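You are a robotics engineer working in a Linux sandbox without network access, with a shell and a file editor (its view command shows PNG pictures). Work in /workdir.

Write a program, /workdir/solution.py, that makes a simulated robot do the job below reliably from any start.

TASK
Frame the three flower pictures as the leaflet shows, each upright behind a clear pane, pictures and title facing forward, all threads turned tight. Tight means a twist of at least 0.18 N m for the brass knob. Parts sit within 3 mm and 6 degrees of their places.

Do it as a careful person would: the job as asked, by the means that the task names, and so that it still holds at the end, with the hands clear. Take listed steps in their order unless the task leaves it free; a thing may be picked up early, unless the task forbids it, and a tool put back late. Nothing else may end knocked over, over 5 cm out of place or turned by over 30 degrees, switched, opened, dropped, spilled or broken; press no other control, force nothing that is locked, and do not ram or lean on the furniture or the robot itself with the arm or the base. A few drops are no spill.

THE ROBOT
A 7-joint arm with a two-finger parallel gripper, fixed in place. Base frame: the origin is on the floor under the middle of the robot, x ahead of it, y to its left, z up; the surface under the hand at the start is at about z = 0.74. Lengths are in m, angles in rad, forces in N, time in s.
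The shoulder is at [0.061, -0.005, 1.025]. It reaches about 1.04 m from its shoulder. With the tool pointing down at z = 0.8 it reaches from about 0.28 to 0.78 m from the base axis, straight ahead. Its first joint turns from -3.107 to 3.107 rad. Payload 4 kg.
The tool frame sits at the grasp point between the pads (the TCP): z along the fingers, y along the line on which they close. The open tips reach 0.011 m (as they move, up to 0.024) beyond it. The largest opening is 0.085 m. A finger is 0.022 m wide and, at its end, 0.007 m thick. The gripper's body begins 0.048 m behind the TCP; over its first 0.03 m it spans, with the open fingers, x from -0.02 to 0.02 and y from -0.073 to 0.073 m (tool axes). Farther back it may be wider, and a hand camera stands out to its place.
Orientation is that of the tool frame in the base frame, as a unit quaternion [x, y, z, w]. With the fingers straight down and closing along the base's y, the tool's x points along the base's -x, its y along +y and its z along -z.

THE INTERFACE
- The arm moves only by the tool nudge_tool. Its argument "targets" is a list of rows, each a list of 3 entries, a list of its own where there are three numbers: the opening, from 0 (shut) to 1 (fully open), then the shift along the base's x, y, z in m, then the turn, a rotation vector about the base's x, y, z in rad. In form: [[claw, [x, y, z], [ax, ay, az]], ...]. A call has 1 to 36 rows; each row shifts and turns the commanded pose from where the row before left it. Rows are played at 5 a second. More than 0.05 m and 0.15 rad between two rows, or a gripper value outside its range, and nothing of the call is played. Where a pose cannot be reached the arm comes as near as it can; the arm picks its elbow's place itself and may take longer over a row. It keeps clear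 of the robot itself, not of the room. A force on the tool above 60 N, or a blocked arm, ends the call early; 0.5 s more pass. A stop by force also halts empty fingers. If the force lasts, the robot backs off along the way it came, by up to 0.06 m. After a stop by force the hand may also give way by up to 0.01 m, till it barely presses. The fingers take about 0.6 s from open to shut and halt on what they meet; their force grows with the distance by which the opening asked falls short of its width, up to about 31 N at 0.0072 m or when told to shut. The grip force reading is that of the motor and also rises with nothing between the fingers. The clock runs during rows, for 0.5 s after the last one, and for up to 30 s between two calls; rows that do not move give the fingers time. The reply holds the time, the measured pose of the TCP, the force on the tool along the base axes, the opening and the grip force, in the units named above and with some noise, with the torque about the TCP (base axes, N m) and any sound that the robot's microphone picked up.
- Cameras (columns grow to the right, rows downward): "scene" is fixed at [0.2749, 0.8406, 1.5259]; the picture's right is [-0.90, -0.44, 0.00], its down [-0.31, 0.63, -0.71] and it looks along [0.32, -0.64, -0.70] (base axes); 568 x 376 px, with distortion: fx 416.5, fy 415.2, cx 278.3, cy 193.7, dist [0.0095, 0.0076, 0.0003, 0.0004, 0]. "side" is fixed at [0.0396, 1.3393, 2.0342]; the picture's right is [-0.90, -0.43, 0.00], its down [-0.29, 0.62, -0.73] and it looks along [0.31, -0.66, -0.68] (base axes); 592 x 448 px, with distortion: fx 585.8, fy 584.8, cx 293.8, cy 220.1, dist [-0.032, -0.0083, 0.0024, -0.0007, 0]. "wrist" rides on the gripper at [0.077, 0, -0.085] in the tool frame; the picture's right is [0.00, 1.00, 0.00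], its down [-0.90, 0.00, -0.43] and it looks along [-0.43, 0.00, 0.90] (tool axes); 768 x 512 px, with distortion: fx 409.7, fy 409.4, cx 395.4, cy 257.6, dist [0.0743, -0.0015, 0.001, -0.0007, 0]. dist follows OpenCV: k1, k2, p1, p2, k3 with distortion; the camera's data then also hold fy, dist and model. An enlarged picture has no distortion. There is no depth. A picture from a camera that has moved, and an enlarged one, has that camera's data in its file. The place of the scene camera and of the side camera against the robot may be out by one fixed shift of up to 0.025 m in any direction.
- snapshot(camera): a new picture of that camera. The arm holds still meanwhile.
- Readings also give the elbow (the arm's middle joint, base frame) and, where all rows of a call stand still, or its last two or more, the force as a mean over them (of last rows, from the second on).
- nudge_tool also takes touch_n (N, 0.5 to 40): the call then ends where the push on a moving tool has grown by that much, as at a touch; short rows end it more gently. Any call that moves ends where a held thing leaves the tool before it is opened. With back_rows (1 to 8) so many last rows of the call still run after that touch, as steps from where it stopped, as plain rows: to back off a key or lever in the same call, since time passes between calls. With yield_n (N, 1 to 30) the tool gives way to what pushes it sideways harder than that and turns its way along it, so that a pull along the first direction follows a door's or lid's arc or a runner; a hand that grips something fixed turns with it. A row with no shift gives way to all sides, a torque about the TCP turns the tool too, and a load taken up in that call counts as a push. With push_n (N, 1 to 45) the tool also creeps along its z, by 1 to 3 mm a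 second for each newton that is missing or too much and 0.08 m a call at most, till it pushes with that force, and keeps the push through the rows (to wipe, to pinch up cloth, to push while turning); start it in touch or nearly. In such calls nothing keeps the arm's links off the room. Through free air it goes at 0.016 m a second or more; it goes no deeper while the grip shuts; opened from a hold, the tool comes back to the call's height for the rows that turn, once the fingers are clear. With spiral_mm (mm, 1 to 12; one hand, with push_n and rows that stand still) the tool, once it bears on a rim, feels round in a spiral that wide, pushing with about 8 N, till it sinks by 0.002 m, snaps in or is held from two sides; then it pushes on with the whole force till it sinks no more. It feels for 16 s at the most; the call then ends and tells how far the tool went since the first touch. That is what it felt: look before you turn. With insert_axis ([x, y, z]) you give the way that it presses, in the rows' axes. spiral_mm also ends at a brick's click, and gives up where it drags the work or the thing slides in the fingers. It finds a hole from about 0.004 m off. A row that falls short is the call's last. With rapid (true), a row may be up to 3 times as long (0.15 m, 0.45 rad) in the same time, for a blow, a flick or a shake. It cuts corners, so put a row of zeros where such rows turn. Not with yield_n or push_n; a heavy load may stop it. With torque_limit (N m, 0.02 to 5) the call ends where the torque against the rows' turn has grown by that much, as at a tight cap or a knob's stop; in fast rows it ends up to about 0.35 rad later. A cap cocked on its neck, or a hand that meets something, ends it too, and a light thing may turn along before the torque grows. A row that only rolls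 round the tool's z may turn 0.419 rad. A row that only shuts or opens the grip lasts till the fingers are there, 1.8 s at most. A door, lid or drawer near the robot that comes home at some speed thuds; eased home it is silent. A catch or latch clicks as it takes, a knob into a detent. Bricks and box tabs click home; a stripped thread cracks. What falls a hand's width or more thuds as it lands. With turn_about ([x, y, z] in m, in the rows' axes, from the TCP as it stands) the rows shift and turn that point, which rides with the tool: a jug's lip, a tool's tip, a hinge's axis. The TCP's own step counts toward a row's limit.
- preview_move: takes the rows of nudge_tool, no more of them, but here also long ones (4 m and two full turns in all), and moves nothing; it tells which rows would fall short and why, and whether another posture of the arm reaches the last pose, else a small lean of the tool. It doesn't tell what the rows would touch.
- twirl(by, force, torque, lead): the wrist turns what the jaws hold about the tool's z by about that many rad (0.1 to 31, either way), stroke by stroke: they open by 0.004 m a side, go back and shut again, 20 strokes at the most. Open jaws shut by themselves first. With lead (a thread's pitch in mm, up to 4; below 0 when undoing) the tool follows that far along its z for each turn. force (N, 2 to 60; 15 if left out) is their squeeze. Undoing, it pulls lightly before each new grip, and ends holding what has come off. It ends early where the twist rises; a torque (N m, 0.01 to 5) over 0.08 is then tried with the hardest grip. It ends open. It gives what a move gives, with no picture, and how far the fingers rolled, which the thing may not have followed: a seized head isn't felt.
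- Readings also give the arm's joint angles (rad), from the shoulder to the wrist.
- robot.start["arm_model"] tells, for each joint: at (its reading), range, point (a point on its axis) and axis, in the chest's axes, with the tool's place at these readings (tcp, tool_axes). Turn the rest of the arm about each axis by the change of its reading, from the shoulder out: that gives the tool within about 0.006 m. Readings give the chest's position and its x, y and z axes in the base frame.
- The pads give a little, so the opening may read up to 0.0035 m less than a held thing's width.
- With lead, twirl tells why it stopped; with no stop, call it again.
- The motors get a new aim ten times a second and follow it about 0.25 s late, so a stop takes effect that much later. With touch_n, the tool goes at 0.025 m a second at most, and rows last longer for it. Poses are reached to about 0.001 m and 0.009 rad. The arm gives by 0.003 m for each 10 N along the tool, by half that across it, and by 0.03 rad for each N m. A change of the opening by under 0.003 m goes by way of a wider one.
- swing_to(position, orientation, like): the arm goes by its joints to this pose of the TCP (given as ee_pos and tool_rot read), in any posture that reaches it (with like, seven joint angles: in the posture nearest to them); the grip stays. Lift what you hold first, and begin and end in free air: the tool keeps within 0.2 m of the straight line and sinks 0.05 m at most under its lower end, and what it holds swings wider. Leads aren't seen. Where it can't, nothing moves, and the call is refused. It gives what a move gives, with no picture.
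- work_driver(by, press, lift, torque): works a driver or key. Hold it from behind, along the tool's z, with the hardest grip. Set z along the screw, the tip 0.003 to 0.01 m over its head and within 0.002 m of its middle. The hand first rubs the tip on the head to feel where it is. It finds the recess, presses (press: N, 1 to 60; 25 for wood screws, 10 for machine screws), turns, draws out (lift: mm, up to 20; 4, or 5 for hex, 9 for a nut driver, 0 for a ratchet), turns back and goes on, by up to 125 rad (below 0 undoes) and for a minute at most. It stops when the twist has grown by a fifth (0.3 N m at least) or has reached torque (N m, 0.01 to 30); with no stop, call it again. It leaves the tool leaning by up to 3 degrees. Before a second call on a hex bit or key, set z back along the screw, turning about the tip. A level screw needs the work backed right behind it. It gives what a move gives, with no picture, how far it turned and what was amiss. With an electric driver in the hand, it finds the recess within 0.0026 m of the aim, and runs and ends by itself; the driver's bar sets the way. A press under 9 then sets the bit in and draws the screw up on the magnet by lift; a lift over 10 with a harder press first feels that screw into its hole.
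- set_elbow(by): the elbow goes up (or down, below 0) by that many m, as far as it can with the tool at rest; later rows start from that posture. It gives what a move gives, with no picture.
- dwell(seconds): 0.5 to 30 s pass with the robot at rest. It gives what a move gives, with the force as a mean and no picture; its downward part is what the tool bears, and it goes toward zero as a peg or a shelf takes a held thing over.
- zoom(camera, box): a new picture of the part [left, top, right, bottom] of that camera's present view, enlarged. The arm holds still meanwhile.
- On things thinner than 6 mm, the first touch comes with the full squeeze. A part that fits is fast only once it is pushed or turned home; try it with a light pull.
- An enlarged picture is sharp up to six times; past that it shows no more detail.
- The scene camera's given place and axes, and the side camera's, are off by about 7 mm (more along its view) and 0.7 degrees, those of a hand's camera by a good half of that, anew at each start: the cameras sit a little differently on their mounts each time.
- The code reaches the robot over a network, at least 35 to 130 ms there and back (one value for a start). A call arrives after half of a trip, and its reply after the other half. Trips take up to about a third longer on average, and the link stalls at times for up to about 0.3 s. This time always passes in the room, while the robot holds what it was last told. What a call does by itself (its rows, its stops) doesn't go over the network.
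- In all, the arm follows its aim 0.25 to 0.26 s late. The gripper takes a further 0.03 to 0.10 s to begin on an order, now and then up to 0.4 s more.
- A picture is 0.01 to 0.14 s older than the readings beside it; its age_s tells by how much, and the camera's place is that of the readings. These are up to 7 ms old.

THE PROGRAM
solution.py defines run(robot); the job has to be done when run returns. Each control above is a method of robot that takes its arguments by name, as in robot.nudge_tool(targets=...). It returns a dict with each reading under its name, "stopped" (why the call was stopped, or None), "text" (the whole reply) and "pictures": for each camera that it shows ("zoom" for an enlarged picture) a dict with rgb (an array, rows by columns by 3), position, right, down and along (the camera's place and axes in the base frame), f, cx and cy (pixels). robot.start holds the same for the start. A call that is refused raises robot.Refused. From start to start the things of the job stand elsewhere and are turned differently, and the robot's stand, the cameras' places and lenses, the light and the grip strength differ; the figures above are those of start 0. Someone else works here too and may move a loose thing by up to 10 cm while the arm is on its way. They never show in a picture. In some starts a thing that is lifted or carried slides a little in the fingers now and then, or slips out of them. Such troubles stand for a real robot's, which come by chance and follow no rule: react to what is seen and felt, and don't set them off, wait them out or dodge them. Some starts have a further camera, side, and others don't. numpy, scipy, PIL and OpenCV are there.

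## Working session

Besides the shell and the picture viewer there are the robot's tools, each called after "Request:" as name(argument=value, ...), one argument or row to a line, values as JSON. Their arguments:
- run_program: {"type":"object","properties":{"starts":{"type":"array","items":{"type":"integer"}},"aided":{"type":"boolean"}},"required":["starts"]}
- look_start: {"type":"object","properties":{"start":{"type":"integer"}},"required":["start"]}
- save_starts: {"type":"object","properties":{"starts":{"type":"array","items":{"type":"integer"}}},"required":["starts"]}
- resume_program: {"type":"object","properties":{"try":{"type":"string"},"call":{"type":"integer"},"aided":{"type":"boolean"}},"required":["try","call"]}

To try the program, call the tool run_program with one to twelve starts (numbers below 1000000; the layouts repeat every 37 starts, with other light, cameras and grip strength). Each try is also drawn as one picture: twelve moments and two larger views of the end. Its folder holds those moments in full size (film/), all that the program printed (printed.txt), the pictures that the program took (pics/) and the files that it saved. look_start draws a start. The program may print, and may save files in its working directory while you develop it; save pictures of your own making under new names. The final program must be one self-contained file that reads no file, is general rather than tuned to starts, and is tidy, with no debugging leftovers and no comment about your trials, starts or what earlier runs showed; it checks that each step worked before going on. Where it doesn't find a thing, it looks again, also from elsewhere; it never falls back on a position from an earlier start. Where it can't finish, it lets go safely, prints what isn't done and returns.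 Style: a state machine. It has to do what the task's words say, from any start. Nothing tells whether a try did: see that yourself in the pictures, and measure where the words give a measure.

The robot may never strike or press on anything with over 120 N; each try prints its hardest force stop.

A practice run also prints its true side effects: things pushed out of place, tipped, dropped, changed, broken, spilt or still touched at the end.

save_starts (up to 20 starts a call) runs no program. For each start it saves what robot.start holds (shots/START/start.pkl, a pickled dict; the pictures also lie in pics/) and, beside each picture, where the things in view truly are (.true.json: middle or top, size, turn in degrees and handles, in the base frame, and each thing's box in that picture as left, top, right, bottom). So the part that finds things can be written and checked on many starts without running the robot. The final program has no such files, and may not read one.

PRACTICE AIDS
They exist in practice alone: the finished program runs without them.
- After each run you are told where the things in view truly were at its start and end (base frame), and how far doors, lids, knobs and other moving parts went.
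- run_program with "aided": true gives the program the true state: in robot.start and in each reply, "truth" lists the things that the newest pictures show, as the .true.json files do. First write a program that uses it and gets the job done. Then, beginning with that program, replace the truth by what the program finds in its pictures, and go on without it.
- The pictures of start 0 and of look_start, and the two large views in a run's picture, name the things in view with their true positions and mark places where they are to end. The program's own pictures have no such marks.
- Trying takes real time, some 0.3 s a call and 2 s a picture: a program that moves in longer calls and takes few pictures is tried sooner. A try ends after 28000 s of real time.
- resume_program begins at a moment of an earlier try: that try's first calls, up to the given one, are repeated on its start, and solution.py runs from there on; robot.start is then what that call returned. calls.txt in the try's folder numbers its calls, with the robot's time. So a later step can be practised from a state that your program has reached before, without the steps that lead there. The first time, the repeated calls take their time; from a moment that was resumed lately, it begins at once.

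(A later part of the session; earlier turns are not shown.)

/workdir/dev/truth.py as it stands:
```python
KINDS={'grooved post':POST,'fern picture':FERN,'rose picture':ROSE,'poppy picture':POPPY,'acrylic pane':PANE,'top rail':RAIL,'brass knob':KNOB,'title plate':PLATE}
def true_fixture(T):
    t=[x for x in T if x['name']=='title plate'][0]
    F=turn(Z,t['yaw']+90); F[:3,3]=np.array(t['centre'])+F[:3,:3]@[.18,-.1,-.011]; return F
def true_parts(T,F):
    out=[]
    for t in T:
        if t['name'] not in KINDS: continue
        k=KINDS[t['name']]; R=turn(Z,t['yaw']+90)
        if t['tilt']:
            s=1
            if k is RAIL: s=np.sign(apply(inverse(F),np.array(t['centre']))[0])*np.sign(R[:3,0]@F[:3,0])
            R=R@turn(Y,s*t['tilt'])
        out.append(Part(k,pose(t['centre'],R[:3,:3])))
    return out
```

```bash
cd /workdir && sed -n 1,260p src/e_room.py
```

```text
# ---------------------------------------------------------------------------------- finding the board and the leaflet

BOARD_LEVEL = 0.752     # about; the survey measures it
BOARD_MIDDLE = np.array([(BOARD_SPAN[0] + BOARD_SPAN[1]) / 2, 0])


def find_board(views, shoulder):
    """The board's rough pose and how well it matches: a warm board on a cool table, with a dark foot on it."""
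    cell = 0.008
    x, y, _ = plane(pose(), 0, BOARD_MIDDLE, (0.195, 0.435), cell).transpose(2, 0, 1)
    pattern = np.zeros((*x.shape, 3), np.float32)
    for (x0, x1, y0, y1), tint in ((BOARD_SPAN, (0.3, 0.66, -0.13)), (FOOT_SPAN, (-0.3, 0.5, 0.2))):
        pattern[(x > x0) & (x < x1) & (y > y0) & (y < y1)] = tint
    points = plane(pose(), BOARD_LEVEL, shoulder[:2] + (0.4, 0), (1.05, 1.05), cell)
    total, count = 0, 0
    for view in views:
        tints, seen = tints_at(view, points)
        total, count = total + tints * seen[..., None], count + seen[..., None]
    image = total / np.maximum(count, 1)
    image = (image - np.median(image[count[..., 0] > 0], axis=0)) * (count > 0)
    weights = np.array([0.4, 1, 2], np.float32)
    image, size = np.clip(image * weights, -0.7, 0.7).astype(np.float32), np.array(image.shape[1::-1])
    best = (0.0, pose())
    for degrees in range(0, 360, 2):
        back = cv2.getRotationMatrix2D(((size - 1) / 2).tolist(), degrees, 1)
        turned = cv2.warpAffine(image, back, size.tolist(), flags=cv2.INTER_LINEAR | cv2.WARP_INVERSE_MAP)
        _, match, _, corner = cv2.minMaxLoc(cv2.matchTemplate(turned, pattern * weights, cv2.TM_CCOEFF_NORMED))
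        column, row = back @ (*(corner + (np.array(x.shape[::-1]) - 1) / 2), 1)
        board = shifted(turn(Z, degrees), points[0, 0] + (row * cell, column * cell, 0)) @ pose((*-BOARD_MIDDLE, 0))
        if match > best[0] and apply(inverse(board), shoulder)[0] < BOARD_SPAN[0]:
            best = (match, board)
    return best


def find_leaflet(views, board):
    """The leaflet's pose in the board's frame and by how much its white margin stands out."""
    x0, x1, y0, y1 = LEAFLET_SPAN
    rims = [np.vstack([np.linspace((a, c, 0), (b, d, 0), 10) for a, b, c, d in (
        (x0 + 0.02, x1 - 0.02, y0 - out, y0 - out), (x0 + 0.02, x1 - 0.02, y1 + out, y1 + out),
        (x0 - out, x0 - out, y0 + 0.02, y1 - 0.02), (x1 + out, x1 + out, y0 + 0.02, y1 - 0.02))])
        for out in (-0.006, 0.007)]
    shifts = plane(pose(), 0, (BOARD_SPAN[1] + 0.11, 0), (0.12, 0.25), 0.006).reshape(-1, 1, 3)
    best = (-np.inf, pose())
    for degrees in range(-30, 31, 2):
        lean, total, count = turn(Z, degrees) @ LEAFLET_LEAN, 0, 0
        for view in views:
            (inner, seen), (outer, too) = (tints_at(view, apply(board, apply(lean, rim) + shifts)) for rim in rims)
            total, count = total + np.clip(inner - outer, -0.3, 0.3)[..., 0] * (seen & too), count + (seen & too)
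        contrast = (total / np.maximum(count, 1)).mean(1)
        if contrast.max() > best[0]:
            best = (contrast.max(), shifted(lean, shifts[contrast.argmax(), 0]))
    return best


# ---------------------------------------------------------------------------------- the table top

SEEN = 0.55             # the share of its outline that must lie on edges for a thing to count as seen
WELL_SEEN = 0.68
CLEARLY_SEEN = 0.75
READ = 0.8              # how well a front must match
IN_STAND = [0.001, 0.002, 0.0003, 0.002, 0.005, 0.005]      # by how much a thing may be off: shifts, then turns
ON_TABLE = [0.004, 0.004, 0.0003, 0.002, 0.002, 0.03]
ON_ITS_FACE = [0.0003, 0.002, 0.002, 0.02, 0.003, 0.003]
REGION = dict(middle=(-0.05, 0), reach=(0.28, 0.50))    # where on the table parts are looked for
SAFE_GROUND = Boxes.spanning((-0.18, -0.08, -0.37, 0.37, 0, 1), (-0.18, 0.06, 0.22, 0.37, 0, 1),
                             (-0.18, 0.06, -0.37, -0.22, 0, 1))


@dataclass(eq=False)
class Part:
    kind: Kind
    pose: np.ndarray
    place: Place = None     # set once the part sits in it
    unread: bool = False    # for a sheet whose front has not been seen, so that its top is not known

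    @property
    def solid(self):
        return self.kind.solid.at(self.pose)

    @property
    def up(self):
        """The normal of the face that is uppermost."""
        return max([*self.pose[:3, :3].T, *-self.pose[:3, :3].T], key=lambda axis: axis[2])

    @property
    def in_stand(self):
        return bool(self.kind.stands) and abs(self.pose[2, 2]) > 0.99


def extent(kind, where):
    """Half of the part's length along each axis of the frame in which its pose is given."""
    if kind is KNOB and abs(where[2, 2]) < 0.7:
        return np.array([0.015, 0.0125, 0.0123])
    return np.abs(where[:3, :3]) @ kind.size / 2


def beyond_board(points):
    """How far each point of the board's plane lies beyond each of its four edges."""
    return np.c_[BOARD_SPAN[::2] - points, points - BOARD_SPAN[1::2]]


def rests(kind, lie, spot):
    """How a part may rest about a spot of the board's frame: flat on board or table, or aslant over the board's edge."""
    half = extent(kind, lie)
    beyond = beyond_board(Boxes.of_size(2 * half).at(spot).corners()[0, :, :2])
    edge = beyond.max(0).argmax()
    flat, overhang, poses = shifted(spot, half[2] * Z) @ lie, beyond[:, edge].max(), []
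    if beyond.mean(0).max() < 0.006:
        poses.append(flat)
    if beyond.min(0).max() > -0.012:
        poses.append(shifted(flat, TABLE_LEVEL * Z))
    if overhang > 0.016 and beyond[:, edge].min() < 0 and kind is not KNOB:
        outward = (-X, -Y, X, Y)[edge]
        hinge = pose(spot[:3, 3] - beyond[:, edge].mean() * outward)
        poses.append(hinge @ turn(np.cross(Z, outward), np.degrees(np.arcsin(-TABLE_LEVEL / overhang))) @ inverse(hinge) @ flat)
    return poses


def look_alikes(kind, where):
    """Poses near this one: a sheet may lean in its slot, a knob lie level or tipped, and a post has many parallel edges."""
    if kind is KNOB and abs(where[2, 2]) < 0.7:
        heading = np.degrees(np.arctan2(where[1, 2], where[0, 2]))
        return [shifted(turn(Z, heading + aside) @ shifted(lie, along * X), where[:3, 3])
                for lie in kind.lies[1:3] for aside in (0, -20, 20) for along in (0, -0.003, 0.003)]
    if kind.stands and abs(where[2, 2]) > 0.99:
        sole = pose(kind.lower_end * np.sign(where[2, 2]))
        return [where @ sole @ turn(Y, lean) @ inverse(sole) for lean in (0, -2, 2, -4, 4)]
    if kind is not POST or abs(where[2, 2]) > 0.5:
        return [where]
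    rolled = where @ turn(Z, 90)
    rolled = shifted(rolled, (extent(kind, rolled) - extent(kind, where)) * Z)
    return [shifted(lying, aside * np.cross(Z, where[:3, 2]))
            for lying in (where, rolled) for aside in (0, -0.004, 0.004, -0.008, 0.008)]


def likeness(stuff, tints):
    """From -1 to 1: how much these tints, taken against the board's, look like the stuff."""
    _, warmth, purple = np.moveaxis(tints, -1, 0)
    amount = (purple + 0.27 * warmth) / 0.15 if stuff == "walnut" else np.minimum(warmth / 0.5, -purple / 0.25)
    return 2 * np.clip(amount, 0, 1) - 1


def picture_match(view, where, blockers, front):
    """Up to 1: how well the colours on the front of a sheet match those of a picture."""
    z, y = np.meshgrid(np.linspace(0.042, -0.042, 36), np.linspace(0.038, -0.038, 30), indexing="ij")
    points = apply(where, np.stack([0 * y - 0.0015, y, z], -1))
    seen = view.sees(points.reshape(-1, 3), view.hand + blockers.apart_from(where)).reshape(6, 6, 5, 6).mean((1, 3)) > 0.8
    if seen.mean() < 0.6:
        return 0.0
    patches = tints_at(view, points)[0].reshape(6, 6, 5, 6, 3).mean((1, 3))[seen][:, 1:]
    patches -= patches.mean(0)
    return patches.ravel() @ unit((front[seen] - front[seen].mean(0)).ravel()) / np.hypot(np.linalg.norm(patches), 0.3)


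def title_match(view, where, blockers):
    """Up to 1: how much the front of the plate is mottled with letters along its upper half, and plain below."""
    z, y = np.meshgrid((0.0053, 0.0038, 0.0023, -0.0033, -0.0043, -0.0053), np.linspace(0.027, -0.027, 108), indexing="ij")
    points = apply(where, np.stack([0 * y - 0.0015, y, z], -1))
    seen = view.sees(points.reshape(-1, 3), view.hand + blockers.apart_from(where)).reshape(2, -1)
    if seen[0].mean() < 0.5:
        return 0.0
    light = tints_at(view, points)[0][..., 0]
    ripple = np.abs(light - cv2.blur(light, (13, 1))).reshape(2, -1)
    letters, below = (np.median(band[visible]) if visible.mean() > 0.5 else 0.0 for band, visible in zip(ripple, seen))
    return letters / np.hypot(letters, 0.008 + below)


def brass_share(view, where, blockers, board_tint):
    """Up to 1: how much of the plate at this pose shows yellow, less what does so right beside it."""
    profile = [(0, -0.011), (0, 0.011)] + [(x, z) for x in (-0.0015, 0.0015) for z in np.linspace(-0.0105, 0.0105, 8)]
    points = apply(where, np.array([(x, y, z) for y in np.linspace(-0.033, 0.033, 23) for x, z in profile]))
    points = points[view.sees(points, blockers + view.hand + PLATE.solid.grown(-0.0002).at(where))]
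    if len(points) < 10:
        return 0.0
    yellow = np.float32(board_tint[2] - view.log @ TINTS[:, 2] > 0.12)
    gap = cv2.distanceTransform(1 - view.cover(PLATE.solid.at(where)), cv2.DIST_L2, 3)
    return float(view.sample(yellow, view.project(points)[None]).mean() - 1.5 * yellow[(gap > 2.5) & (gap < 6)].mean())


class Room:
    """What is known of the things on the table."""

    def __init__(self, board, leaflet):
        self.board = self.foot = board
        self.leaflet = leaflet      # in the board's frame
        self.tint = None            # the board's
        self.parts = []
        self.unknown = []           # poses of sheets in stands that have not been told apart yet
        self.doubtful = []          # parts that were not seen well enough
        self.tried = []             # places to which a part has been brought
        self.tumbled = set()        # the kinds of which a part has been dropped
        self.drags = []             # those that have been tried
        self.random = np.random.default_rng(0)

    def things(self, without=None):
        """All that stands on the board or the table."""
        leaflet = LEAFLET.solid.grown(0.005).at(self.board @ self.leaflet)
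        return sum((p.solid for p in self.parts if p is not without), FOOT_BODY.at(self.foot) + leaflet)

    def obstacles(self, without=None):
        return GROUND.at(self.board) + (STANDS.at(self.board) + self.things(without)).grown(0.001)

    def blockers(self, without=None, frame=True):
        """What hides edges."""
        ground = (GROUND[1:] + STANDS).grown(-0.001).at(self.board)
        return sum((p.solid for p in self.parts if p is not without and p.kind is not PANE and (frame or not p.place)),
                   ground + FOOT_BODY.grown(-0.0008).at(self.foot) if frame else ground)

    def masks(self):
        """What hides the ground or could be taken for a part."""
        things = STANDS.at(self.board) + FOOT_BODY.at(self.foot) + LEAFLET.solid.at(self.board @ self.leaflet)
        things = sum((FERN.solid.at(where) for where in self.unknown), things)
        return sum((p.solid for p in self.parts if p.kind is not PANE), things).grown(0.0015)

    def missing(self):
        return Counter(place.kind for place in PLACES) - Counter(part.kind for part in self.parts)

    def target(self, place):
        return self.foot @ place.pose

    def unfilled(self):
        return [place for place in PLACES if all(part.place is not place for part in self.parts)]

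    def loose(self, *kinds):
        return [part for part in self.parts if part.kind in kinds and part.place is None]

    def before(self, place):
        """The room as it will be when the first place of this kind has its turn."""
        room, turn_of = copy.copy(self), [p.kind for p in PLACES].index(place.kind)
        room.parts = [Part(p.kind, self.target(p), p) for p in PLACES[:turn_of]] + self.loose(*(p.kind for p in PLACES[turn_of:]))
        return room

    def level(self, where):
        """The board's axes at a pose's position."""
        return pose(where[:3, 3], self.board[:3, :3])

    def faces_away(self, where):
        """Whether the front of a sheet at this pose is turned down or away from the robot."""
        return where[:3, 0] @ (Z - self.board[:3, 0]) > 0.5

    def hazard(self, points):
        """How bad it would be for a load to fall from these points: least over open ground, worst beyond the board."""
        local = apply(inverse(self.board), points)
        return 1.8 - 1.5 * SAFE_GROUND.hold(local) + 100 * beyond_board(local[:, :2]).max(1).clip(0)

    # Measuring the board and the foot.

    def measure(self, views):
        """Fits the board, the foot and the wrist camera's mounting; gives the share seen."""
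        where, _ = fit_outline(PLAIN_FIXTURE, self.board, views, [0.01] * 3 + [0.0005, 0.0005, 0.03],
                               [0.014, 0.01, 0.008, 0.006, 0.004, 0.003, 0.002, 0.0015],
                               mount_spread=[0.004] * 3 + [0.005] * 3)
        self.board, share = fit_outline(FIXTURE, where, views, [0.003] * 3 + [0.0005, 0.0005, 0.005],
                                        [0.0015, 0.001, 0.001], mount_spread=[0.002] * 3 + [0.003] * 3)
        self.foot = self.board
        samples = [tints_at(view, plane(self.board, 0, BOARD_MIDDLE, (0.16, 0.4), 0.01), self.masks()) for view in views]
        self.tint = np.median(np.vstack([tints[seen] for tints, seen in samples]), axis=0)
        return share

    def measure_leaflet(self, views):
```

```bash
cd /workdir && cat dev/lib.py; ls -d */ | head -30; ls runs 2>/dev/null | tail -14; cat t98.py 2>/dev/null | head -40
```

```text
import glob,sys,json,os,pickle,time
for f in sorted(glob.glob('/workdir/src/*.py')): exec(compile(open(f).read(),f,'exec'))
np.set_printoptions(precision=3,suppress=True,linewidth=200)
def shot(s):
    st=pickle.load(open(f'/workdir/shots/{s}/start.pkl','rb'))
    T={}
    for c in ('scene','side','wrist'):
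        p=f'/workdir/shots/{s}/pics/000_{c}.true.json'
        if os.path.exists(p):
            for x in json.load(open(p))['things']: T[(x['name'],tuple(x['centre']))]=x
    return st,list(T.values())
exec(open('/workdir/dev/truth.py').read())
exec(open('/workdir/dev/harness.py').read())
def runlog(run):
    d=pickle.load(open(f'/workdir/runs/{run}/dev.pkl','rb')); return d
def tool_of(r): return pose(r['ee_pos'],Rotation.from_quat(r['tool_rot']).as_matrix())
def runviews(run,mount,cam='wrist'):
    """call number -> View"""
    d=runlog(run); fs=sorted((f for f in glob.glob(f'/workdir/runs/{run}/pics/*_{cam}.json') if not os.path.basename(f).startswith('000')),key=lambda f:int(os.path.basename(f).split('_')[0]))
    calls=[c for c in d['log'] if (c[1]=='snapshot' and c[2]['camera']==cam) or (cam=='zoom' and c[1]=='zoom')]; out={}
    for f,c in zip(fs[len(fs)-len(calls):],calls):
        j=json.load(open(f)); j['rgb']=cv2.imread(f[:-4]+'png')[...,::-1].copy(); r=[x[3] for x in d['log'] if x[0]<c[0] and 'ee_pos' in x[3]][-1]; t=tool_of(r)
        out[c[0]]=View(j,mount,float(np.clip(r['opening'],0,.085))); out[c[0]].ee=t; out[c[0]].reply=r; out[c[0]].truth=c[3].get('truth')
    if cam=='wrist':
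        b=np.median([v.ee[:3,3]-(v.given@inverse(CAMERA))[:3,3] for v in out.values()],axis=0)
        for v in out.values(): v.given=shifted(v.given,b)
    return out
def state(run,n):
    s=runlog(run)['saved']; k=max(k for k in s if k<=n); return loads(s[k][1])
def draw(v,sh,F,sc=1,others=NO_BOXES,im=None,col=(0,255,0)):
    if im is None: im=cv2.resize(v.rgb,None,fx=sc,fy=sc,interpolation=cv2.INTER_CUBIC)
    for u in visible_outline(v,sh.outline,F,others+v.hand+sh.solid.grown(-.0004).at(F))[1]: cv2.circle(im,tuple(np.round(((u+.5)*sc-.5)*16).astype(int)),14,col,-1,cv2.LINE_AA,4)
    return im
def save(im,f='/workdir/pics/m.png'): cv2.imwrite(f,np.ascontiguousarray(im[...,::-1]))
def grid(ims,cols):
    ims=list(ims)+[np.zeros_like(ims[0])]*(-len(ims)%cols); return np.vstack([np.hstack(ims[i:i+cols]) for i in range(0,len(ims),cols)])

def cviews(s,mount):
    S=pickle.load(open(f'/workdir/dev/C{s}.pkl','rb')); vs=[View(S[k],mount,0.0) for k in 'abcdef']
    o=np.median([S[k]['p']-v.tool[:3,3] for k,v in zip('abcdef',vs)],axis=0)
    vs.append(View(S['start']['wrist'],mount,.085))
    for v in vs: v.given=shifted(v.given,o)
    return pose(S['O'],S['Y']),S['truth'],vs

def endstate(run):
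    s=runlog(run)['saved']; return loads(s[max(s)][1])
def survey_set(run):
    S=endstate(run); V=runviews(run,S['arm'].mount); T=shot(int(run.split('start')[1]))[1]; r=S['room']
    return S,r,list(V.values()),true_parts(T,r.board)
LOUD=0
dev/
old/
pics/
runs/
shots/
src/
start0/
032_start87
032_start91
033_start60
033_start87
034_start112
034_start151
034_start189
034_start228
034_start267
034_start305
034_start34
034_start343
034_start35
034_start36
exec(open('dev/lib.py').read())
QUIET=1
S=state('031_start65',209); r=S['room']; p=S['drag'].part
for i in range(4):
    t0=time.time(); d=next_drag(S['arm'],r,p); r.drags.append(d); print(d.shift,apply(inverse(r.board),d.tool[:3,3]),d.tool[:3,2],d.tool[:3,1],f'{time.time()-t0:.0f}s')
print(p.pose)
d=runlog('031_start53')
for c in d['log']:
    if 507<c[0]<514: print(c[0],c[3]['opening'],c[3]['grasp_force'],c[2]['targets'][0][0]*.085)
d=runlog('031_start65')
for c in d['log']:
    if 286<c[0]<292: print(c[0],c[3]['opening'],c[3]['grasp_force'],c[2]['targets'][0][0]*.085)
t=state('031_start65',284)['transfer']; print(t.grasp.width)
```

```bash
cd /workdir && grep -n "def " src/e_room.py | sed -n 28,80p; sed -n '/def spots/,$p' src/e_room.py; cat dev/harness.py | head -70; cat dev/drops.py; cat dev/run2.py
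```

```text
260:    def measure_leaflet(self, views):
272:    def frame(self):
278:    def fit_foot(self, views, tries=1):
292:    def slide_to(self, where):
296:    def move_foot(self, where):
304:    def take_stock(self, views, thorough, focus):
316:    def fit(self, kind, start, views, spread, reaches, without=None, frame=None):
324:    def refit(self, part, view):
326:        def fit(start):
339:    def fit_upright(self, kind, start, views, without=None):
344:    def find_placed(self, views, least_share):
357:    def free_stands(self, kind, without=None):
361:    def standing(self, kind, views):
372:    def find_standing(self, views):
390:    def front(self, kind, where, views):
400:    def likely_spots(self, kind, lie, views):
420:    def looks_like(self, kind, where, views):
430:    def find_lying(self, kind, views, least_share):
455:    def admits(self, kind, where):
459:    def fit_lying(self, kind, start, views, reaches):
465:    def find_fallen(self, kind, views, thorough, focus):
493:    def has_colour(self, kind, where, views):
507:    def likely_poses(self, kind, maps, near, reach):
529:    def loose_near(self, part):
534:    def hiding_places(self, focus):
553:    def free_spots(self, part, turns, extra=0.0):
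570:    def spots(self, part, lying=False):
580:    def brinks(self, part):
    def spots(self, part, lying=False):
        """Free stands or free places on the board, each with a cost."""
        kind = part.kind
        if kind.stands:
            turns = HALF_TURNS if kind is PANE or part.unread else HALF_TURNS[:2]
            return self.free_spots(part, kind.lies, 1.5) \
                + [(where @ turned, 0.0) for where in self.free_stands(kind, part) for turned in turns]
        sides = [lie @ alike for lie in kind.lies if lying and abs(lie[2, 2]) < 0.7 for alike in kind.alike]
        return self.free_spots(part, kind.alike) + (self.free_spots(part, sides, 1.0) if sides else [])

    def brinks(self, part):
        """Poses from which a part that is let go falls over onto a free place: a sheet front up, a knob onto its side."""
        if part.kind is KNOB:
            return self.free_spots(part, [turn(Y, 90) @ alike for alike in KNOB.alike]) if part.pose[2, 2] < -0.7 else []
        hinges = [(pose(part.kind.size / 2 * (1, 0, end)), 65 * end) for end in (-1, 1)]
        return [(spot @ hinge @ turn(Y, degrees) @ inverse(hinge), cost)
                for spot, cost in self.spots(part) if spot[2, 0] < -0.9 for hinge, degrees in hinges]


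# ---- dev harness (not part of the final program)
import pickle, io, time, traceback
np.set_printoptions(precision=3, suppress=True, linewidth=220)
def off(a, b, frame=None):
    f = a if frame is None else frame
    c = inverse(f) @ b @ inverse(a) @ f
    if frame is not None and distance(frame, a) > 0.13: c[:3, 3] = (b[:3, 3] - a[:3, 3]) @ f[:3, :3]
    return "[" + " ".join(f"{v:.1f}" for v in c[:3, 3] * 1e3) + " | " + " ".join(f"{v:.0f}" for v in turn_between(pose(), c) * 1e3) + "]"
SPY = None; QUIET = 0
def note(*a):
    print(f"#{SPY.n} t{SPY.t:.0f}" if SPY else "", *[f"{v:.3f}" if isinstance(v, float) else str(v).replace("\n", " | ") for v in a], file=SPY.file if SPY else None, flush=True) if not QUIET else 0
class Spy:
    def __init__(s, robot, n=0):
        s.r, s.n, s.t, s.log, s.Refused, s.start, s.truth = robot, n, 0, [], robot.Refused, robot.start, robot.start.get('truth')
        s.file = open('notes.txt', 'w')
    def __getattr__(s, name):
        def call(**kw):
            s.n += 1
            try: r = getattr(s.r, name)(**kw)
            except s.Refused as e:
                note('REFUSED', name, str(e)[:150]); s.n -= 1; raise
            s.t = r.get('time', s.t)
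            if r.get('pictures') and r.get('truth'): s.truth = r['truth']
            s.log.append((s.n, name, kw, {k: v for k, v in r.items() if k != 'pictures'}))
            if name == 'preview_move' and 'fall short' in r['text']: note('PREVIEW', r['text'][:200])
            for l in r['text'].split('\n'):
                if any(w in l for w in ('sound', 'heard', 'crack', 'click', 'thud', 'microphone')): note('SOUND', l)
            if name == 'set_elbow': note('ELBOW', r['elbow'], r['joint angles'], r['ee_pos'], r['text'][:100])
            return r
        return call
NAMED = {'POST': POST, 'PANE': PANE, 'PLATE': PLATE, 'RAIL': RAIL, 'KNOB': KNOB, **{f'PIC{i}': p for i, p in enumerate((FERN, ROSE, POPPY))}, **{f'PL{i}': p for i, p in enumerate(PLACES)}}
def dumps(x):
    f = io.BytesIO(); p = pickle.Pickler(f)
    def pid(o):
        if isinstance(o, Spy): return 'robot'
        if isinstance(o, type) and o.__name__ in globals() and globals()[o.__name__] is o and o.__module__ == Job.__module__: return 'class ' + o.__name__
        return next((k for k, v in NAMED.items() if v is o), None)
    p.persistent_id = pid; p.dump(x); return f.getvalue()
def loads(b, robot=None):
    u = pickle.Unpickler(io.BytesIO(b))
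    u.persistent_load = lambda k: robot if k == 'robot' else globals()[k[6:]] if k.startswith('class ') else NAMED[k]
    return u.load()
# dev only: lets each sheet go once on its way, to practise the recovery
MOST_VIEWS, MOST_EFFORTS = 17, 14
DROPPED, SKIPPED, ALL_PLACES = [], Counter(), list(PLACES)
Room.missing = lambda s: Counter(p.kind for p in ALL_PLACES) - SKIPPED - Counter(p.kind for p in s.parts)
_carry, _give_up, _go = Job.carry, Job.give_up, Arm.go
INJECT = [None]
def carry(self):
    t = self.transfer; first = self.open_places()[0]
    if t.part.kind.stands and first not in DROPPED and ALL_PLACES.index(first) in globals().get('DROPS', range(14)):
        DROPPED.append(first); INJECT[0] = np.random.default_rng(int(abs(self.arm.pose[0, 3]) * 1e7)).uniform()
    try: return _carry(self)
    finally: INJECT[0] = None
def go(self, poses, step=0.045):
    if INJECT[0] is None: return _go(self, poses, step)
    rows = self.rows(poses, step); k = int(INJECT[0] * len(rows)); INJECT[0] = None
    wide = min(1.0, (self.opening + 0.007) / FULL_OPENING)
    rows = rows[:k] + [[wide, *r[1:]] for r in (rows[k:] + [self.row()] * 3)[:3]]
    self.play(rows); self.grip(0.0); note('INJECTED DROP', k, self.pose[:3, 3], self.opening)
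    raise Setback('the held thing left the tool')
def give_up(self):
    if self.room is None or self.held is not None: return _give_up(self)
    kind = next(iter(self.room.missing()), self.open_places()[0].kind if self.open_places() else None)
    place = next((p for p in self.open_places() if p.kind is kind), None)
    note('SKIP', kind and kind.name, self.reason)
    if place is None: return _give_up(self)
    PLACES.remove(place); SKIPPED[kind] += 1; self.efforts = 0; self.focus = None; self.room.doubtful = []
    odd = [p for p in self.room.loose(kind) if not p.in_stand]
    self.room.parts = [p for p in self.room.parts if p not in odd]
    self.clear_hand()
    return self.choose
Job.carry, Job.give_up, Arm.go = carry, give_up, go
LOUD=0
def true_report(job):
    T=SPY.start.get('truth')
    if not T: return
    F=true_fixture(T); r=job.room; note('board err',off(F,r.board)); tp=true_parts(T,F)
    for p in r.parts:
        q=min((q for q in tp if q.kind is p.kind),key=lambda q:distance(q.pose,p.pose),default=None)
        if q is None or distance(q.pose,p.pose)>.002: note('   ERR',p.kind.name,q and ((p.pose[:3,3]-q.pose[:3,3])@F[:3,:3]*1e3).round(1))
def run(robot):
    global SPY
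    SPY = Spy(robot); job = Job(SPY); saved = {}; state = job.locate; first = True; t0=time.time()
    if globals().get('ONLY'): keep=[PLACES[i] for i in ONLY]
    try:
        while state:
            name = state.__name__
            if SPY.t > globals().get('LIMIT', 1700): note('TIME LIMIT'); break
            if name == 'choose' and first:
                first = False; true_report(job)
                if globals().get('SURVEY_ONLY'): break
                if globals().get('ONLY'):
                    Room.missing=(lambda all_: lambda s: Counter(p.kind for p in all_) - globals().get('SKIPPED', Counter()) - Counter(p.kind for p in s.parts))(list(PLACES)); PLACES[:] = keep
                    if 10 not in ONLY or 11 not in ONLY: globals()['early_move']=lambda *a: None
            views, job.views, lv, job.arm.last_view = job.views, [], job.arm.last_view, None
            saved[SPY.n] = (name, dumps(job.__dict__)); job.views, job.arm.last_view = views, lv
            if name not in ('screw','grasp','insert','align','release','verify','approach'): note('==', name, f'real {time.time()-t0:.0f} cpu {time.process_time():.0f} mem {__import__("resource").getrusage(0).ru_maxrss>>10}')
            try: state = state()
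            except (Setback, robot.Refused) as e:
                note('SETBACK in', name, e)
                if job.held is not None or name in ('grasp',): SPY.snapshot(camera='scene')
                state = job.after(e)
    except Exception:
        print(traceback.format_exc())
    job.views = []; job.arm.last_view = None
    saved[SPY.n] = ('end', dumps(job.__dict__))
    pickle.dump(dict(saved=saved, log=SPY.log), open('dev.pkl', 'wb'))
```

```bash
cd /workdir && cat runs/034_start36/printed.txt | head -20; cat runs/034_start343/printed.txt | head; ls runs/034_start36 runs/034_start36/film; ls runs/034_start36/pics | grep png | sort -n | wc -l; wc -l runs/034_start36/calls.txt
```

```text
Setback: the fingers missed the knob.
Setback: there is no way to take the knob.
Setback: there is no way to take the knob.
Setback: there is no way to take the knob.
Setback: there is no way to take the knob.
Setback: there is no way to take the knob.
Setback: there is no way to take the knob.
Setback: there is no way to take the knob.
Setback: there is no way to take the knob.
Setback: there is no way to take the knob.
Setback: there is no way to take the knob.
Setback: there is no way to take the knob.
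Setback: there is no way to take the knob.
Setback: there is no way to take the knob.
Setback: there is no way to take the knob.
Setback: there is no way to take the knob.
Setback: there is no way to take the knob.
Stopped: there is no way to take the knob. Not done: knob, title plate.
Setback: the arm was stopped in row 8: the held thing left the tool; the commanded pose is now the measured one.
Setback: there is no way to take the knob.
Setback: there is no way to take the knob.
Setback: there is no way to take the knob.
Setback: there is no way to take the knob.
Setback: there is no way to take the knob.
Setback: there is no way to take the knob.
Setback: there is no way to take the knob.
Setback: there is no way to take the knob.
Setback: there is no way to take the knob.
runs/034_start36:
calls.txt
film
film.png
pics
printed.txt
solution.py

runs/034_start36/film:
00_0s.png
01_42s.png
02_83s.png
03_121s.png
04_178s.png
05_247s.png
06_308s.png
07_441s.png
08_607s.png
09_747s.png
10_877s.png
11_976s.png
94
558 runs/034_start36/calls.txt
```

```bash
cd /workdir && grep -n "snapshot" runs/034_start36/calls.txt | cut -c1-60 | sed -n 40,70p | tr '\n' ' '; echo; sed -n 1,3p runs/034_start36/calls.txt | cut -c1-200; ls runs/034_start36/pics | grep png | sort -n | tr '\n' ' '; sed -n '/def free_spots/,/def spots/p' src/e_room.py; cat src/d_arm.py | sed -n 1,293p
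```

```text
236:236 433.5 s snapshot 239:239 439.3 s snapshot 249:249 456.2 s snapshot 258:258 468.0 s snapshot 263:263 480.5 s snapshot 273:273 496.1 s snapshot 281:281 507.5 s snapshot 284:284 513.4 s snapshot 294:294 528.1 s snapshot 303:303 540.1 s snapshot 306:306 545.1 s snapshot 316:316 559.1 s snapshot 323:323 569.7 s snapshot 326:326 575.8 s snapshot 336:336 589.8 s snapshot 342:342 596.3 s snapshot 345:345 602.0 s snapshot 355:355 616.6 s snapshot 361:361 625.9 s snapshot 364:364 633.5 s snapshot 374:374 648.2 s snapshot 468:468 806.4 s snapshot 471:471 811.4 s snapshot 474:474 815.9 s snapshot 477:477 820.9 s snapshot 480:480 826.3 s snapshot 483:483 834.0 s snapshot 486:486 838.0 s snapshot 489:489 843.5 s snapshot 492:492 846.8 s snapshot 495:495 852.3 s snapshot 
1 0.1 s snapshot
2 3.0 s preview_move
3 10.8 s nudge_tool
000_scene.png 000_side.png 000_wrist.png 001_scene.png 006_wrist.png 010_wrist.png 014_wrist.png 017_wrist.png 021_wrist.png 025_wrist.png 029_wrist.png 033_wrist.png 038_wrist.png 041_wrist.png 045_wrist.png 062_wrist.png 066_wrist.png 071_wrist.png 094_wrist.png 097_wrist.png 106_wrist.png 110_wrist.png 121_wrist.png 132_wrist.png 136_wrist.png 153_wrist.png 160_wrist.png 163_wrist.png 174_wrist.png 183_wrist.png 187_wrist.png 199_wrist.png 201_wrist.png 207_wrist.png 212_wrist.png 223_wrist.png 231_wrist.png 236_wrist.png 246_wrist.png 254_wrist.png 257_wrist.png 268_wrist.png 275_wrist.png 278_wrist.png 289_wrist.png 299_wrist.png 304_wrist.png 315_wrist.png 323_wrist.png 326_wrist.png 337_wrist.png 346_wrist.png 350_wrist.png 360_wrist.png 367_wrist.png 371_wrist.png 381_wrist.png 387_wrist.png 390_wrist.png 401_wrist.png 407_wrist.png 410_wrist.png 421_wrist.png 519_wrist.png 522_wrist.png 525_wrist.png 528_wrist.png 531_wrist.png 535_wrist.png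 538_wrist.png 541_wrist.png 544_wrist.png 547_wrist.png 550_wrist.png 553_wrist.png 556_wrist.png 559_wrist.png 563_wrist.png 566_wrist.png 569_wrist.png 572_wrist.png 575_wrist.png 578_wrist.png 581_wrist.png 584_wrist.png 588_wrist.png 591_wrist.png 594_wrist.png 597_wrist.png 600_wrist.png 603_wrist.png 606_wrist.png 609_wrist.png 613_wrist.png     def free_spots(self, part, turns, extra=0.0):
        """Free places on the board for the part turned in one of these ways, each with a cost."""
        kind, obstacles, found, random = part.kind, self.obstacles(part)[2:], [], np.random.default_rng(0)
        low, high = np.array(BOARD_SPAN[::2]) + 0.008, np.array(BOARD_SPAN[1::2]) - 0.008
        for _ in range(2500):
            rest = turn(Z, random.choice((15, 90)) * random.integers(24)) @ turns[random.integers(len(turns))]
            half = extent(kind, rest)
            xy = random.uniform(low, high)
            if (xy - half[:2] > low).all() and (xy + half[:2] < high).all():
                spot = self.board @ shifted(rest, (*xy, half[2]))
                gap = kind.solid.at(spot).gap(obstacles)
                if gap > 0.012:
                    found.append((spot, extra + 15 * (0.03 - gap)))
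            if len(found) == 120:
                break
        return found

    def spots(self, part, lying=False):
# ---------------------------------------------------------------------------------- the arm

FORWARD = np.diag([1.0, -1.0, -1.0])    # fingers down, the camera on the side away from the robot

JOINT_AXES = np.array([Z, Y, -Z, Y, -Z, Y, -Z])
FULL_RANGE = np.array([2.1, 2.15, 3.0, 2.53, 3.0, 2.04, 3.05])      # the upper arm keeps off what stands behind the shoulder
EASY_RANGE = np.array([1.9, 1.5, 1.4, 2.53, 2.4, 2.04, 3.0])
ALOFT_RANGE = np.array([(-1.3, 0.25, 0, 1.25, -2.4, -1.2, -2.6), (1.3, 0.25, 0, 1.25, 2.4, 1.2, 2.6)])


class Setback(Exception):
    """A step that did not work; the job looks again and tries anew."""


class NoWay(Setback):
    """A pose to which no free way was found."""


def berth(body, obstacles, *ends):
    """The gap to keep from each obstacle on a way between these poses; less where one of them is closer already."""
    gaps = body.at(ends).gaps(obstacles)
    close = gaps < 0.008
    return np.where(close, gaps - 0.3 * np.abs(gaps) - 0.0005, 0.7 * gaps[~close].min(initial=0.028))


class Arm:
    def __init__(self, robot):
        self.robot = robot
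        self.read(robot.start)
        self.claw = self.opening
        self.mount = np.zeros(6)
        self.offsets = []
        self.last_view = None
        self.hazard = None          # a function that tells how bad it would be for a load to fall from some points
        self.wary = False           # set once the arm has met something where it expected free air
        model, chest = robot.start["arm_model"], np.array(robot.start["chest position"])
        shoulder, elbow, wrist = (np.array(model["point"][i]) for i in (1, 3, 5))
        self.shoulder = chest + np.array([*model["point"][0][:2], shoulder[2]])
        self.upper_arm, self.forearm = np.linalg.norm(elbow - shoulder), np.linalg.norm(wrist - elbow)
        self.hand_length = np.linalg.norm(model["tcp"] - wrist)
        self.lengths = (0, self.upper_arm, 0, self.forearm, 0, self.hand_length, 0)

    def read(self, reply):
        self.reply = reply
        self.pose = pose(reply["ee_pos"], Rotation.from_quat(reply["tool_rot"]).as_matrix())
        self.opening = float(np.clip(reply["opening"], 0, FULL_OPENING))
        return reply.get("stopped")

    def look(self):
        """A picture of the wrist camera, placed in the frame of the arm's own readings."""
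        picture = self.robot.snapshot(camera="wrist")["pictures"]["wrist"]
        view = View(picture, self.mount, self.opening)
        self.offsets.append(self.pose[:3, 3] - view.tool[:3, 3])
        view.given = shifted(view.given, np.median(self.offsets, axis=0))
        self.last_view = view
        return view

    # The arm's joints and reach, to about a centimetre.

    @property
    def joints(self):
        return np.array(self.reply["joint angles"])

    def links(self, joints):
        """The poses of the seven links' far ends, the last being the tool's."""
        poses = [pose(self.shoulder)]
        for by, axis, length in zip(joints + (0, 0, 0, 0, 0, 0, np.pi), JOINT_AXES, self.lengths):
            poses.append(poses[-1] @ twist(np.r_[0, 0, 0, by * axis]) @ pose(length * Z))
        return np.array(poses[1:])

    def postures(self, tool):
        """The two sets of joint angles that reach a pose with the elbow on top, the less wound one first."""
        wrist = tool[:3, 3] - self.hand_length * tool[:3, 2] - self.shoulder
        elbow = np.arccos(np.clip((wrist @ wrist - self.upper_arm ** 2 - self.forearm ** 2)
                                  / (2 * self.upper_arm * self.forearm), -1, 1))
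        lean = np.arctan2(np.hypot(*wrist[:2]), wrist[2]) \
            - np.arctan2(self.forearm * np.sin(elbow), self.upper_arm + self.forearm * np.cos(elbow))
        joints = np.array([np.arctan2(wrist[1], wrist[0]), lean, 0, elbow, 0, 0, 0])
        rest = self.links(joints)[3, :3, :3].T @ tool[:3, :3]
        joints[4:] = (-np.arctan2(rest[1, 2], rest[0, 2]), np.arccos(np.clip(rest[2, 2], -1, 1)),
                      -np.arctan2(-rest[2, 1], rest[2, 0]))
        flipped = np.r_[joints[:4], joints[4:] * (1, -1, 1) - np.pi * np.sign(joints[4:]) * (1, 0, 1)]
        return sorted((joints, flipped), key=lambda option: np.max(np.abs(option[4:]) / EASY_RANGE[4:]))

    def course(self, poses):
        """The joint angles at each of these poses, if the arm follows them; it takes the least motion for each step."""
        joints, course = self.joints, []
        for before, after in itertools.pairwise([self.pose, *poses]):
            step = np.r_[after[:3, 3] - before[:3, 3], turn_between(before, after)]
            count = int(np.linalg.norm(step * (5, 5, 5, 1, 1, 1)) / 0.08) + 1
            for _ in range(count):
                links = self.links(joints)
                axes = np.einsum("nij,nj->ni", links[:, :3, :3], JOINT_AXES)
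                levers = links[-1, :3, 3] - np.vstack([self.shoulder, links[:-1, :3, 3]])
                joints = joints + np.linalg.lstsq(np.c_[np.cross(axes, levers), axes].T, step / count, rcond=None)[0]
            course.append(joints)
        return np.array(course)

    def keeps_within(self, poses, limits, obstacles):
        """Whether in following these poses the joints stay within the limits and the forearm clear of the obstacles."""
        course, forearm = self.course(poses), Boxes.spanning((-0.05, 0.05, -0.05, 0.05, -self.forearm - 0.06, -0.06))
        return (np.all(np.abs(course) < limits)
                and forearm.at([self.links(joints)[3] for joints in course]).clear_of(obstacles, 0.005))

    def strain(self, tools):
        """For an array of poses: about 0 where they are easy, more near the arm's limits, endless beyond them."""
        wrist = tools[..., :3, 3] - self.hand_length * tools[..., :3, 2] - self.shoulder
        span, radius = np.linalg.norm(wrist, axis=-1), np.linalg.norm(wrist[..., :2], axis=-1)
        cosine = (span ** 2 + self.forearm ** 2 - self.upper_arm ** 2) / (2 * span * self.forearm)
        slope = (np.arctan2(wrist[..., 2], radius) - np.arccos(np.clip(cosine, -1, 1)))[..., None]
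        outward = unit(wrist * (1, 1, 0))
        forearm = outward * np.cos(slope) + Z * np.sin(slope)
        bend = np.arccos(np.clip(np.sum(forearm * tools[..., :3, 2], -1), -1, 1))
        roll = np.arccos(np.clip(np.sum(tools[..., :3, 0] * unit(outward + Z), -1), -1, 1))
        longest = self.upper_arm + self.forearm
        margin = np.min([(span - 0.262) / 0.05, (longest - 0.012 - span) / 0.03, (radius - 0.22) / 0.05,
                         (1.92 - bend) / 0.3], axis=0)
        return np.where(margin > 0, np.clip(1 - margin, 0, 1) + 0.8 * np.clip(roll - 1.5, 0, None), np.inf)

    # Moves.

    def rows(self, poses, step=0.045, swing=0.14):
        rows, before = [], self.pose
        for after in poses:
            shift, spin = after[:3, 3] - before[:3, 3], turn_between(before, after)
            count = int(max(1, np.ceil(np.linalg.norm(shift) / step), np.ceil(np.linalg.norm(spin) / swing)))
            rows += [self.row(shift / count, spin / count)] * count
            before = after
        return rows

    def row(self, shift=(0, 0, 0), spin=(0, 0, 0)):
        return [float(np.clip(self.claw / FULL_OPENING, 0, 1)), [float(v) for v in shift], [float(v) for v in spin]]

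    def play(self, rows, **options):
        """Gives why the rows ended early, or None."""
        for first in range(0, len(rows), 36):
            stopped = self.read(self.robot.nudge_tool(targets=rows[first:first + 36], **options))
            if stopped:
                return stopped
        return None

    def can_follow(self, poses):
        picked = np.unique(np.linspace(0, len(poses) - 1, 36).round().astype(int))
        rows = self.rows([poses[i] for i in picked], step=4, swing=4)
        try:
            return "fall short" not in self.robot.preview_move(targets=rows)["text"]
        except self.robot.Refused:
            return False

    def go(self, poses, step=0.045):
        """Through free air, along straight lines, as far as the arm gets."""
        stopped = self.play(self.rows(poses, step) + [self.row()], **(dict(touch_n=15) if self.wary else {}))
        if stopped:
            self.wary |= "left the tool" not in stopped
            raise Setback(f"the arm was {stopped}")

    def move(self, *poses, step=0.045):
        self.go(poses, step)
        self.expect(poses[-1])

    def expect(self, tool):
        if distance(self.pose, tool) > 0.008 or angle(self.pose, tool) > 0.06:
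            raise Setback("the arm fell short")

    def aimed(self, tool, point):
        """The pose that puts a point of the tool frame where tool would; turns within the joints' play are left out."""
        if angle(self.pose, tool) > 0.012:
            return tool
        return shifted(self.pose, apply(tool, point) - apply(self.pose, point))

    def feel(self, tool, force, step=0.005, point=np.zeros(3)):
        """Goes slowly to a pose, and tells whether it met something on the way."""
        met = bool(self.play(self.rows([self.aimed(tool, point)], step), touch_n=force))
        if not met:
            self.expect(tool)
        return met

    def close_in(self, tool, back, stops, point=np.zeros(3)):
        """Feels towards tool from the direction back and aims anew at each stop, so that no joint has to reverse."""
        return any(self.feel(shifted(tool, stop * back), 6, point=point) for stop in stops)

    def grip(self, opening):
        self.claw = opening
        self.play([self.row()] * 2)

    def roll(self, by, step=0.4, shift=np.zeros(3), **options):
        """Turns the tool about its own z; gives why that ended early, or None."""
        count = int(np.ceil(abs(by) / step))
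        return self.play([self.row(shift / count, self.pose[:3, 2] * by / count)] * count, **options)

    @property
    def wrist_angle(self):
        return self.joints[6]

    def swing_through(self, postures, tools):
        """Goes by the joints to each of these poses, in about these postures; tells whether the arm accepted them all."""
        try:
            for joints, tool in zip(postures, tools):
                if self.read(self.robot.swing_to(position=tool[:3, 3].tolist(), like=joints.tolist(),
                                                 orientation=Rotation.from_matrix(tool[:3, :3]).as_quat().tolist())):
                    raise Setback("the arm was stopped while it swung round")
        except self.robot.Refused:
            return False
        return True

    def swing(self, goal):
        """Goes by the joints to these angles, in as few stages as the arm accepts, or as far as it does."""
        for stages in (1, 2, 4):
            postures = np.linspace(self.joints, goal, stages + 1)[1:]
            if self.swing_through(postures, [self.links(joints)[-1] for joints in postures]):
                return

    def rise(self, obstacles=NO_BOXES, load=NO_BOXES):
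        """Raises the whole arm about the shoulder, till the hand and its load can swing above everything."""
        body, height = self.body(load), 0.06 + np.linalg.norm(load.corners(), axis=2).max(initial=0)
        for lift in (0, 0.04, 0.08, 0.12):
            start = shifted(self.pose, lift * Z - self.shoulder)
            wrist = start[:3, 3] - self.hand_length * start[:3, 2]
            overreach = max(np.linalg.norm(wrist) + 0.03 - self.upper_arm - self.forearm, 0)
            start = shifted(start, -overreach * unit(wrist * (1, 1, 0)))
            out = start[:3, 3]
            degrees = np.degrees(np.arcsin(min(0.9, height / np.linalg.norm(out))) - np.arcsin(unit(out)[2]))
            poses = [shifted(self.pose, s * (out + self.shoulder - self.pose[:3, 3]))
                     for s in np.linspace(0, 1, 3 + int(50 * lift))[1:]]
            poses += [shifted(turn(unit(np.cross(out, Z)), by) @ start, self.shoulder) for by in np.arange(2, degrees + 2, 2)]
            if degrees <= 0 and not lift:
                return
            if body.at(poses).clear_of(obstacles, berth(body, obstacles, self.pose)):
                self.go(poses[1::2])
                break
        if self.pose[2, 3] < self.shoulder[2] + height - 0.05:
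            raise NoWay("the arm cannot rise")

    def body(self, load):
        return hand(max(self.claw, self.opening)) + load

    def way(self, goal, joints, obstacles, load):
        """A low free way to goal along which the joints would turn evenly to these angles: its cost, postures and poses."""
        start, body = self.joints, self.body(load)
        first, last = (np.r_[end[:3, 3] - tool[:3, 3], turn_between(tool, end)]
                       for end, tool in ((self.pose, self.links(start)[-1]), (goal, self.links(joints)[-1])))
        s = np.linspace(0, 1, 2 * int(np.max(np.abs(joints - start) * (18, 16, 8, 16, 8, 10, 8))) + 15)[1:, None]
        along = s * s * (3 - 2 * s)
        postures = start + along * (joints - start)
        tools = np.array([pose(tool[:3, 3] + error[:3], rotation_of(error[3:]) @ tool[:3, :3])
                          for tool, error in zip((self.links(p)[-1] for p in postures), first + along * (last - first))])
        outward, options = unit((tools[:, :3, 3] - self.shoulder) * (1, 1, 0)), []
        for rise, pull in itertools.product((0, 0.03, 0.06, 0.1, 0.15, 0.22), (0, 0.06, -0.06, 0.1, -0.11, 0.14, -0.17)):
            poses = tools.copy()
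            poses[:, :3, 3] += 4 * s * (1 - s) * (rise * Z - pull * outward)
            lengths = np.linalg.norm(np.diff(poses[:, :2, 3], axis=0), axis=1)
            risk = 0 if load is NO_BOXES else lengths @ self.hazard(poses[1:, :3, 3])
            options.append((rise + abs(pull) + risk, poses))
        margin = berth(body, obstacles, self.pose, goal)
        for cost, poses in sorted(options, key=lambda option: option[0]):
            if np.isfinite(self.strain(poses)).all() and body.at(poses).clear_of(obstacles, margin):
                return cost, postures[1::2], poses[1::2]
        return np.inf, [], []

    def nearest_first(self, postures):
        return sorted(postures, key=lambda joints: np.abs(joints - self.joints).sum())

    def outsets(self, goal, obstacles, load):
        """Brings the arm into one posture after the other for going on to goal, and gives the joints' limits from each.

        A load is swung low where that can be done, the empty hand high above everything.
        """
        postures = self.postures(goal)
        yield postures, EASY_RANGE
        for joints in sorted(postures, key=lambda p: self.way(goal, p, obstacles, load)[0]) if load is not NO_BOXES else ():
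            stages = [items[::-3][::-1] for items in self.way(goal, joints, obstacles, load)[1:]]
            if len(stages[0]) and np.all(np.abs(joints) < FULL_RANGE):
                done = self.swing_through(*stages)
                note("low swing", done, len(stages[0]), joints, self.joints)
                yield self.nearest_first(postures), FULL_RANGE
        for joints in (*postures, np.zeros(7)):
            self.rise(obstacles, load)
            self.swing(np.clip(joints, *ALOFT_RANGE))
            note("aloft") if load is not NO_BOXES else 0
            yield self.nearest_first(postures), FULL_RANGE

    def travel(self, goal, obstacles, load=NO_BOXES, then=()):
        """Goes to goal round the obstacles, in a posture from which the poses in then can be followed."""
        for postures, limits in self.outsets(goal, obstacles, load):
            ways = (self.way(goal, joints, obstacles, load) for joints in postures)
            if load is not NO_BOXES:
                ways = sorted([self.way(goal, self.course([goal])[0], obstacles, load), *ways], key=lambda way: way[0])
            for _, _, way in ways:
                if len(way) and self.keeps_within([*way, *then], limits, obstacles) and self.can_follow([*way, *then]):
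                    return self.move(*way)
        raise NoWay("there is no way for the arm")
```

```bash
cd /workdir && sed -n 462,484p runs/034_start36/calls.txt | tr '\n' ';'; grep -n snapshot runs/034_start36/calls.txt | sed -n 58,66p | tr '\n' ' '; python -c "
import cv2,numpy as np
fs=['410','421','519','522','525','528']
ims=[cv2.resize(cv2.imread(f'runs/034_start36/pics/{f}_wrist.png'),None,fx=.7,fy=.7) for f in fs]
cv2.imwrite('pics/m.png',np.vstack([np.hstack(ims[:3]),np.hstack(ims[3:])]))"
```

```text
462 801.0 s nudge_tool;463 801.8 s nudge_tool;464 803.0 s nudge_tool;465 803.9 s nudge_tool;466 804.9 s nudge_tool;467 806.3 s nudge_tool;468 806.4 s snapshot;469 808.1 s preview_move;470 811.3 s nudge_tool;471 811.4 s snapshot;472 811.7 s preview_move;473 815.8 s nudge_tool;474 815.9 s snapshot;475 817.8 s preview_move;476 820.8 s nudge_tool;477 820.9 s snapshot;478 821.2 s preview_move;479 826.2 s nudge_tool;480 826.3 s snapshot;481 828.2 s preview_move;482 833.8 s nudge_tool;483 834.0 s snapshot;484 834.3 s preview_move;361:361 625.9 s snapshot 364:364 633.5 s snapshot 374:374 648.2 s snapshot 468:468 806.4 s snapshot 471:471 811.4 s snapshot 474:474 815.9 s snapshot 477:477 820.9 s snapshot 480:480 826.3 s snapshot 483:483 834.0 s snapshot 
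```

View /workdir/pics/m.png

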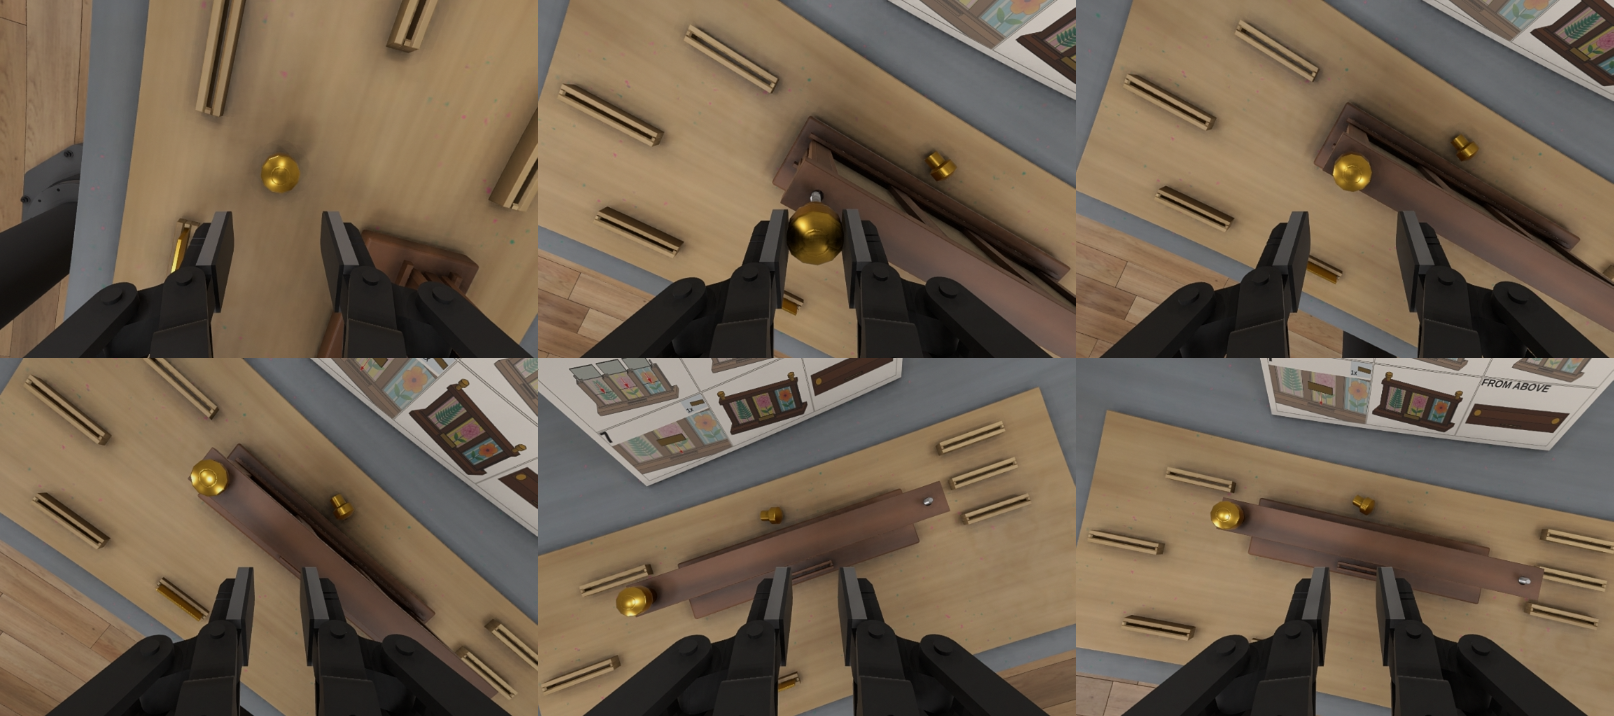

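```bash
cd /workdir && sed -n 28,70p runs/034_start36/calls.txt | tr '\n' ';'; python -c "
import cv2,numpy as np
fs=['021','038','041','045','062','066','071','094','097']
ims=[cv2.putText(cv2.resize(cv2.imread(f'runs/034_start36/pics/{f}_wrist.png'),None,fx=.7,fy=.7),f,(5,25),0,1,(0,255,0),2) for f in fs]
cv2.imwrite('pics/m.png',np.vstack([np.hstack(ims[:3]),np.hstack(ims[3:6]),np.hstack(ims[6:])]))"
```

```text
28 68.5 s nudge_tool;29 68.6 s snapshot;30 69.0 s preview_move;31 72.2 s nudge_tool;32 72.3 s snapshot;33 76.9 s preview_move;34 81.7 s nudge_tool;35 81.8 s snapshot;36 83.5 s nudge_tool;37 84.9 s nudge_tool;38 86.3 s nudge_tool;39 87.5 s nudge_tool;40 88.7 s nudge_tool;41 89.7 s nudge_tool;42 90.9 s nudge_tool;43 92.3 s nudge_tool;44 95.0 s nudge_tool;45 95.9 s nudge_tool;46 96.3 s preview_move;47 101.9 s nudge_tool;48 102.0 s snapshot;49 102.5 s preview_move;50 107.8 s nudge_tool;51 107.9 s snapshot;52 114.1 s preview_move;53 121.1 s nudge_tool;54 121.2 s snapshot;55 123.0 s nudge_tool;56 124.6 s nudge_tool;57 126.0 s nudge_tool;58 127.2 s nudge_tool;59 128.9 s nudge_tool;60 130.0 s nudge_tool;61 132.0 s nudge_tool;62 133.3 s swing_to;63 134.7 s swing_to;64 136.6 s swing_to;65 138.4 s swing_to;66 140.2 s swing_to;67 142.1 s swing_to;68 144.0 s swing_to;69 145.7 s swing_to;70 147.2 s swing_to;
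```

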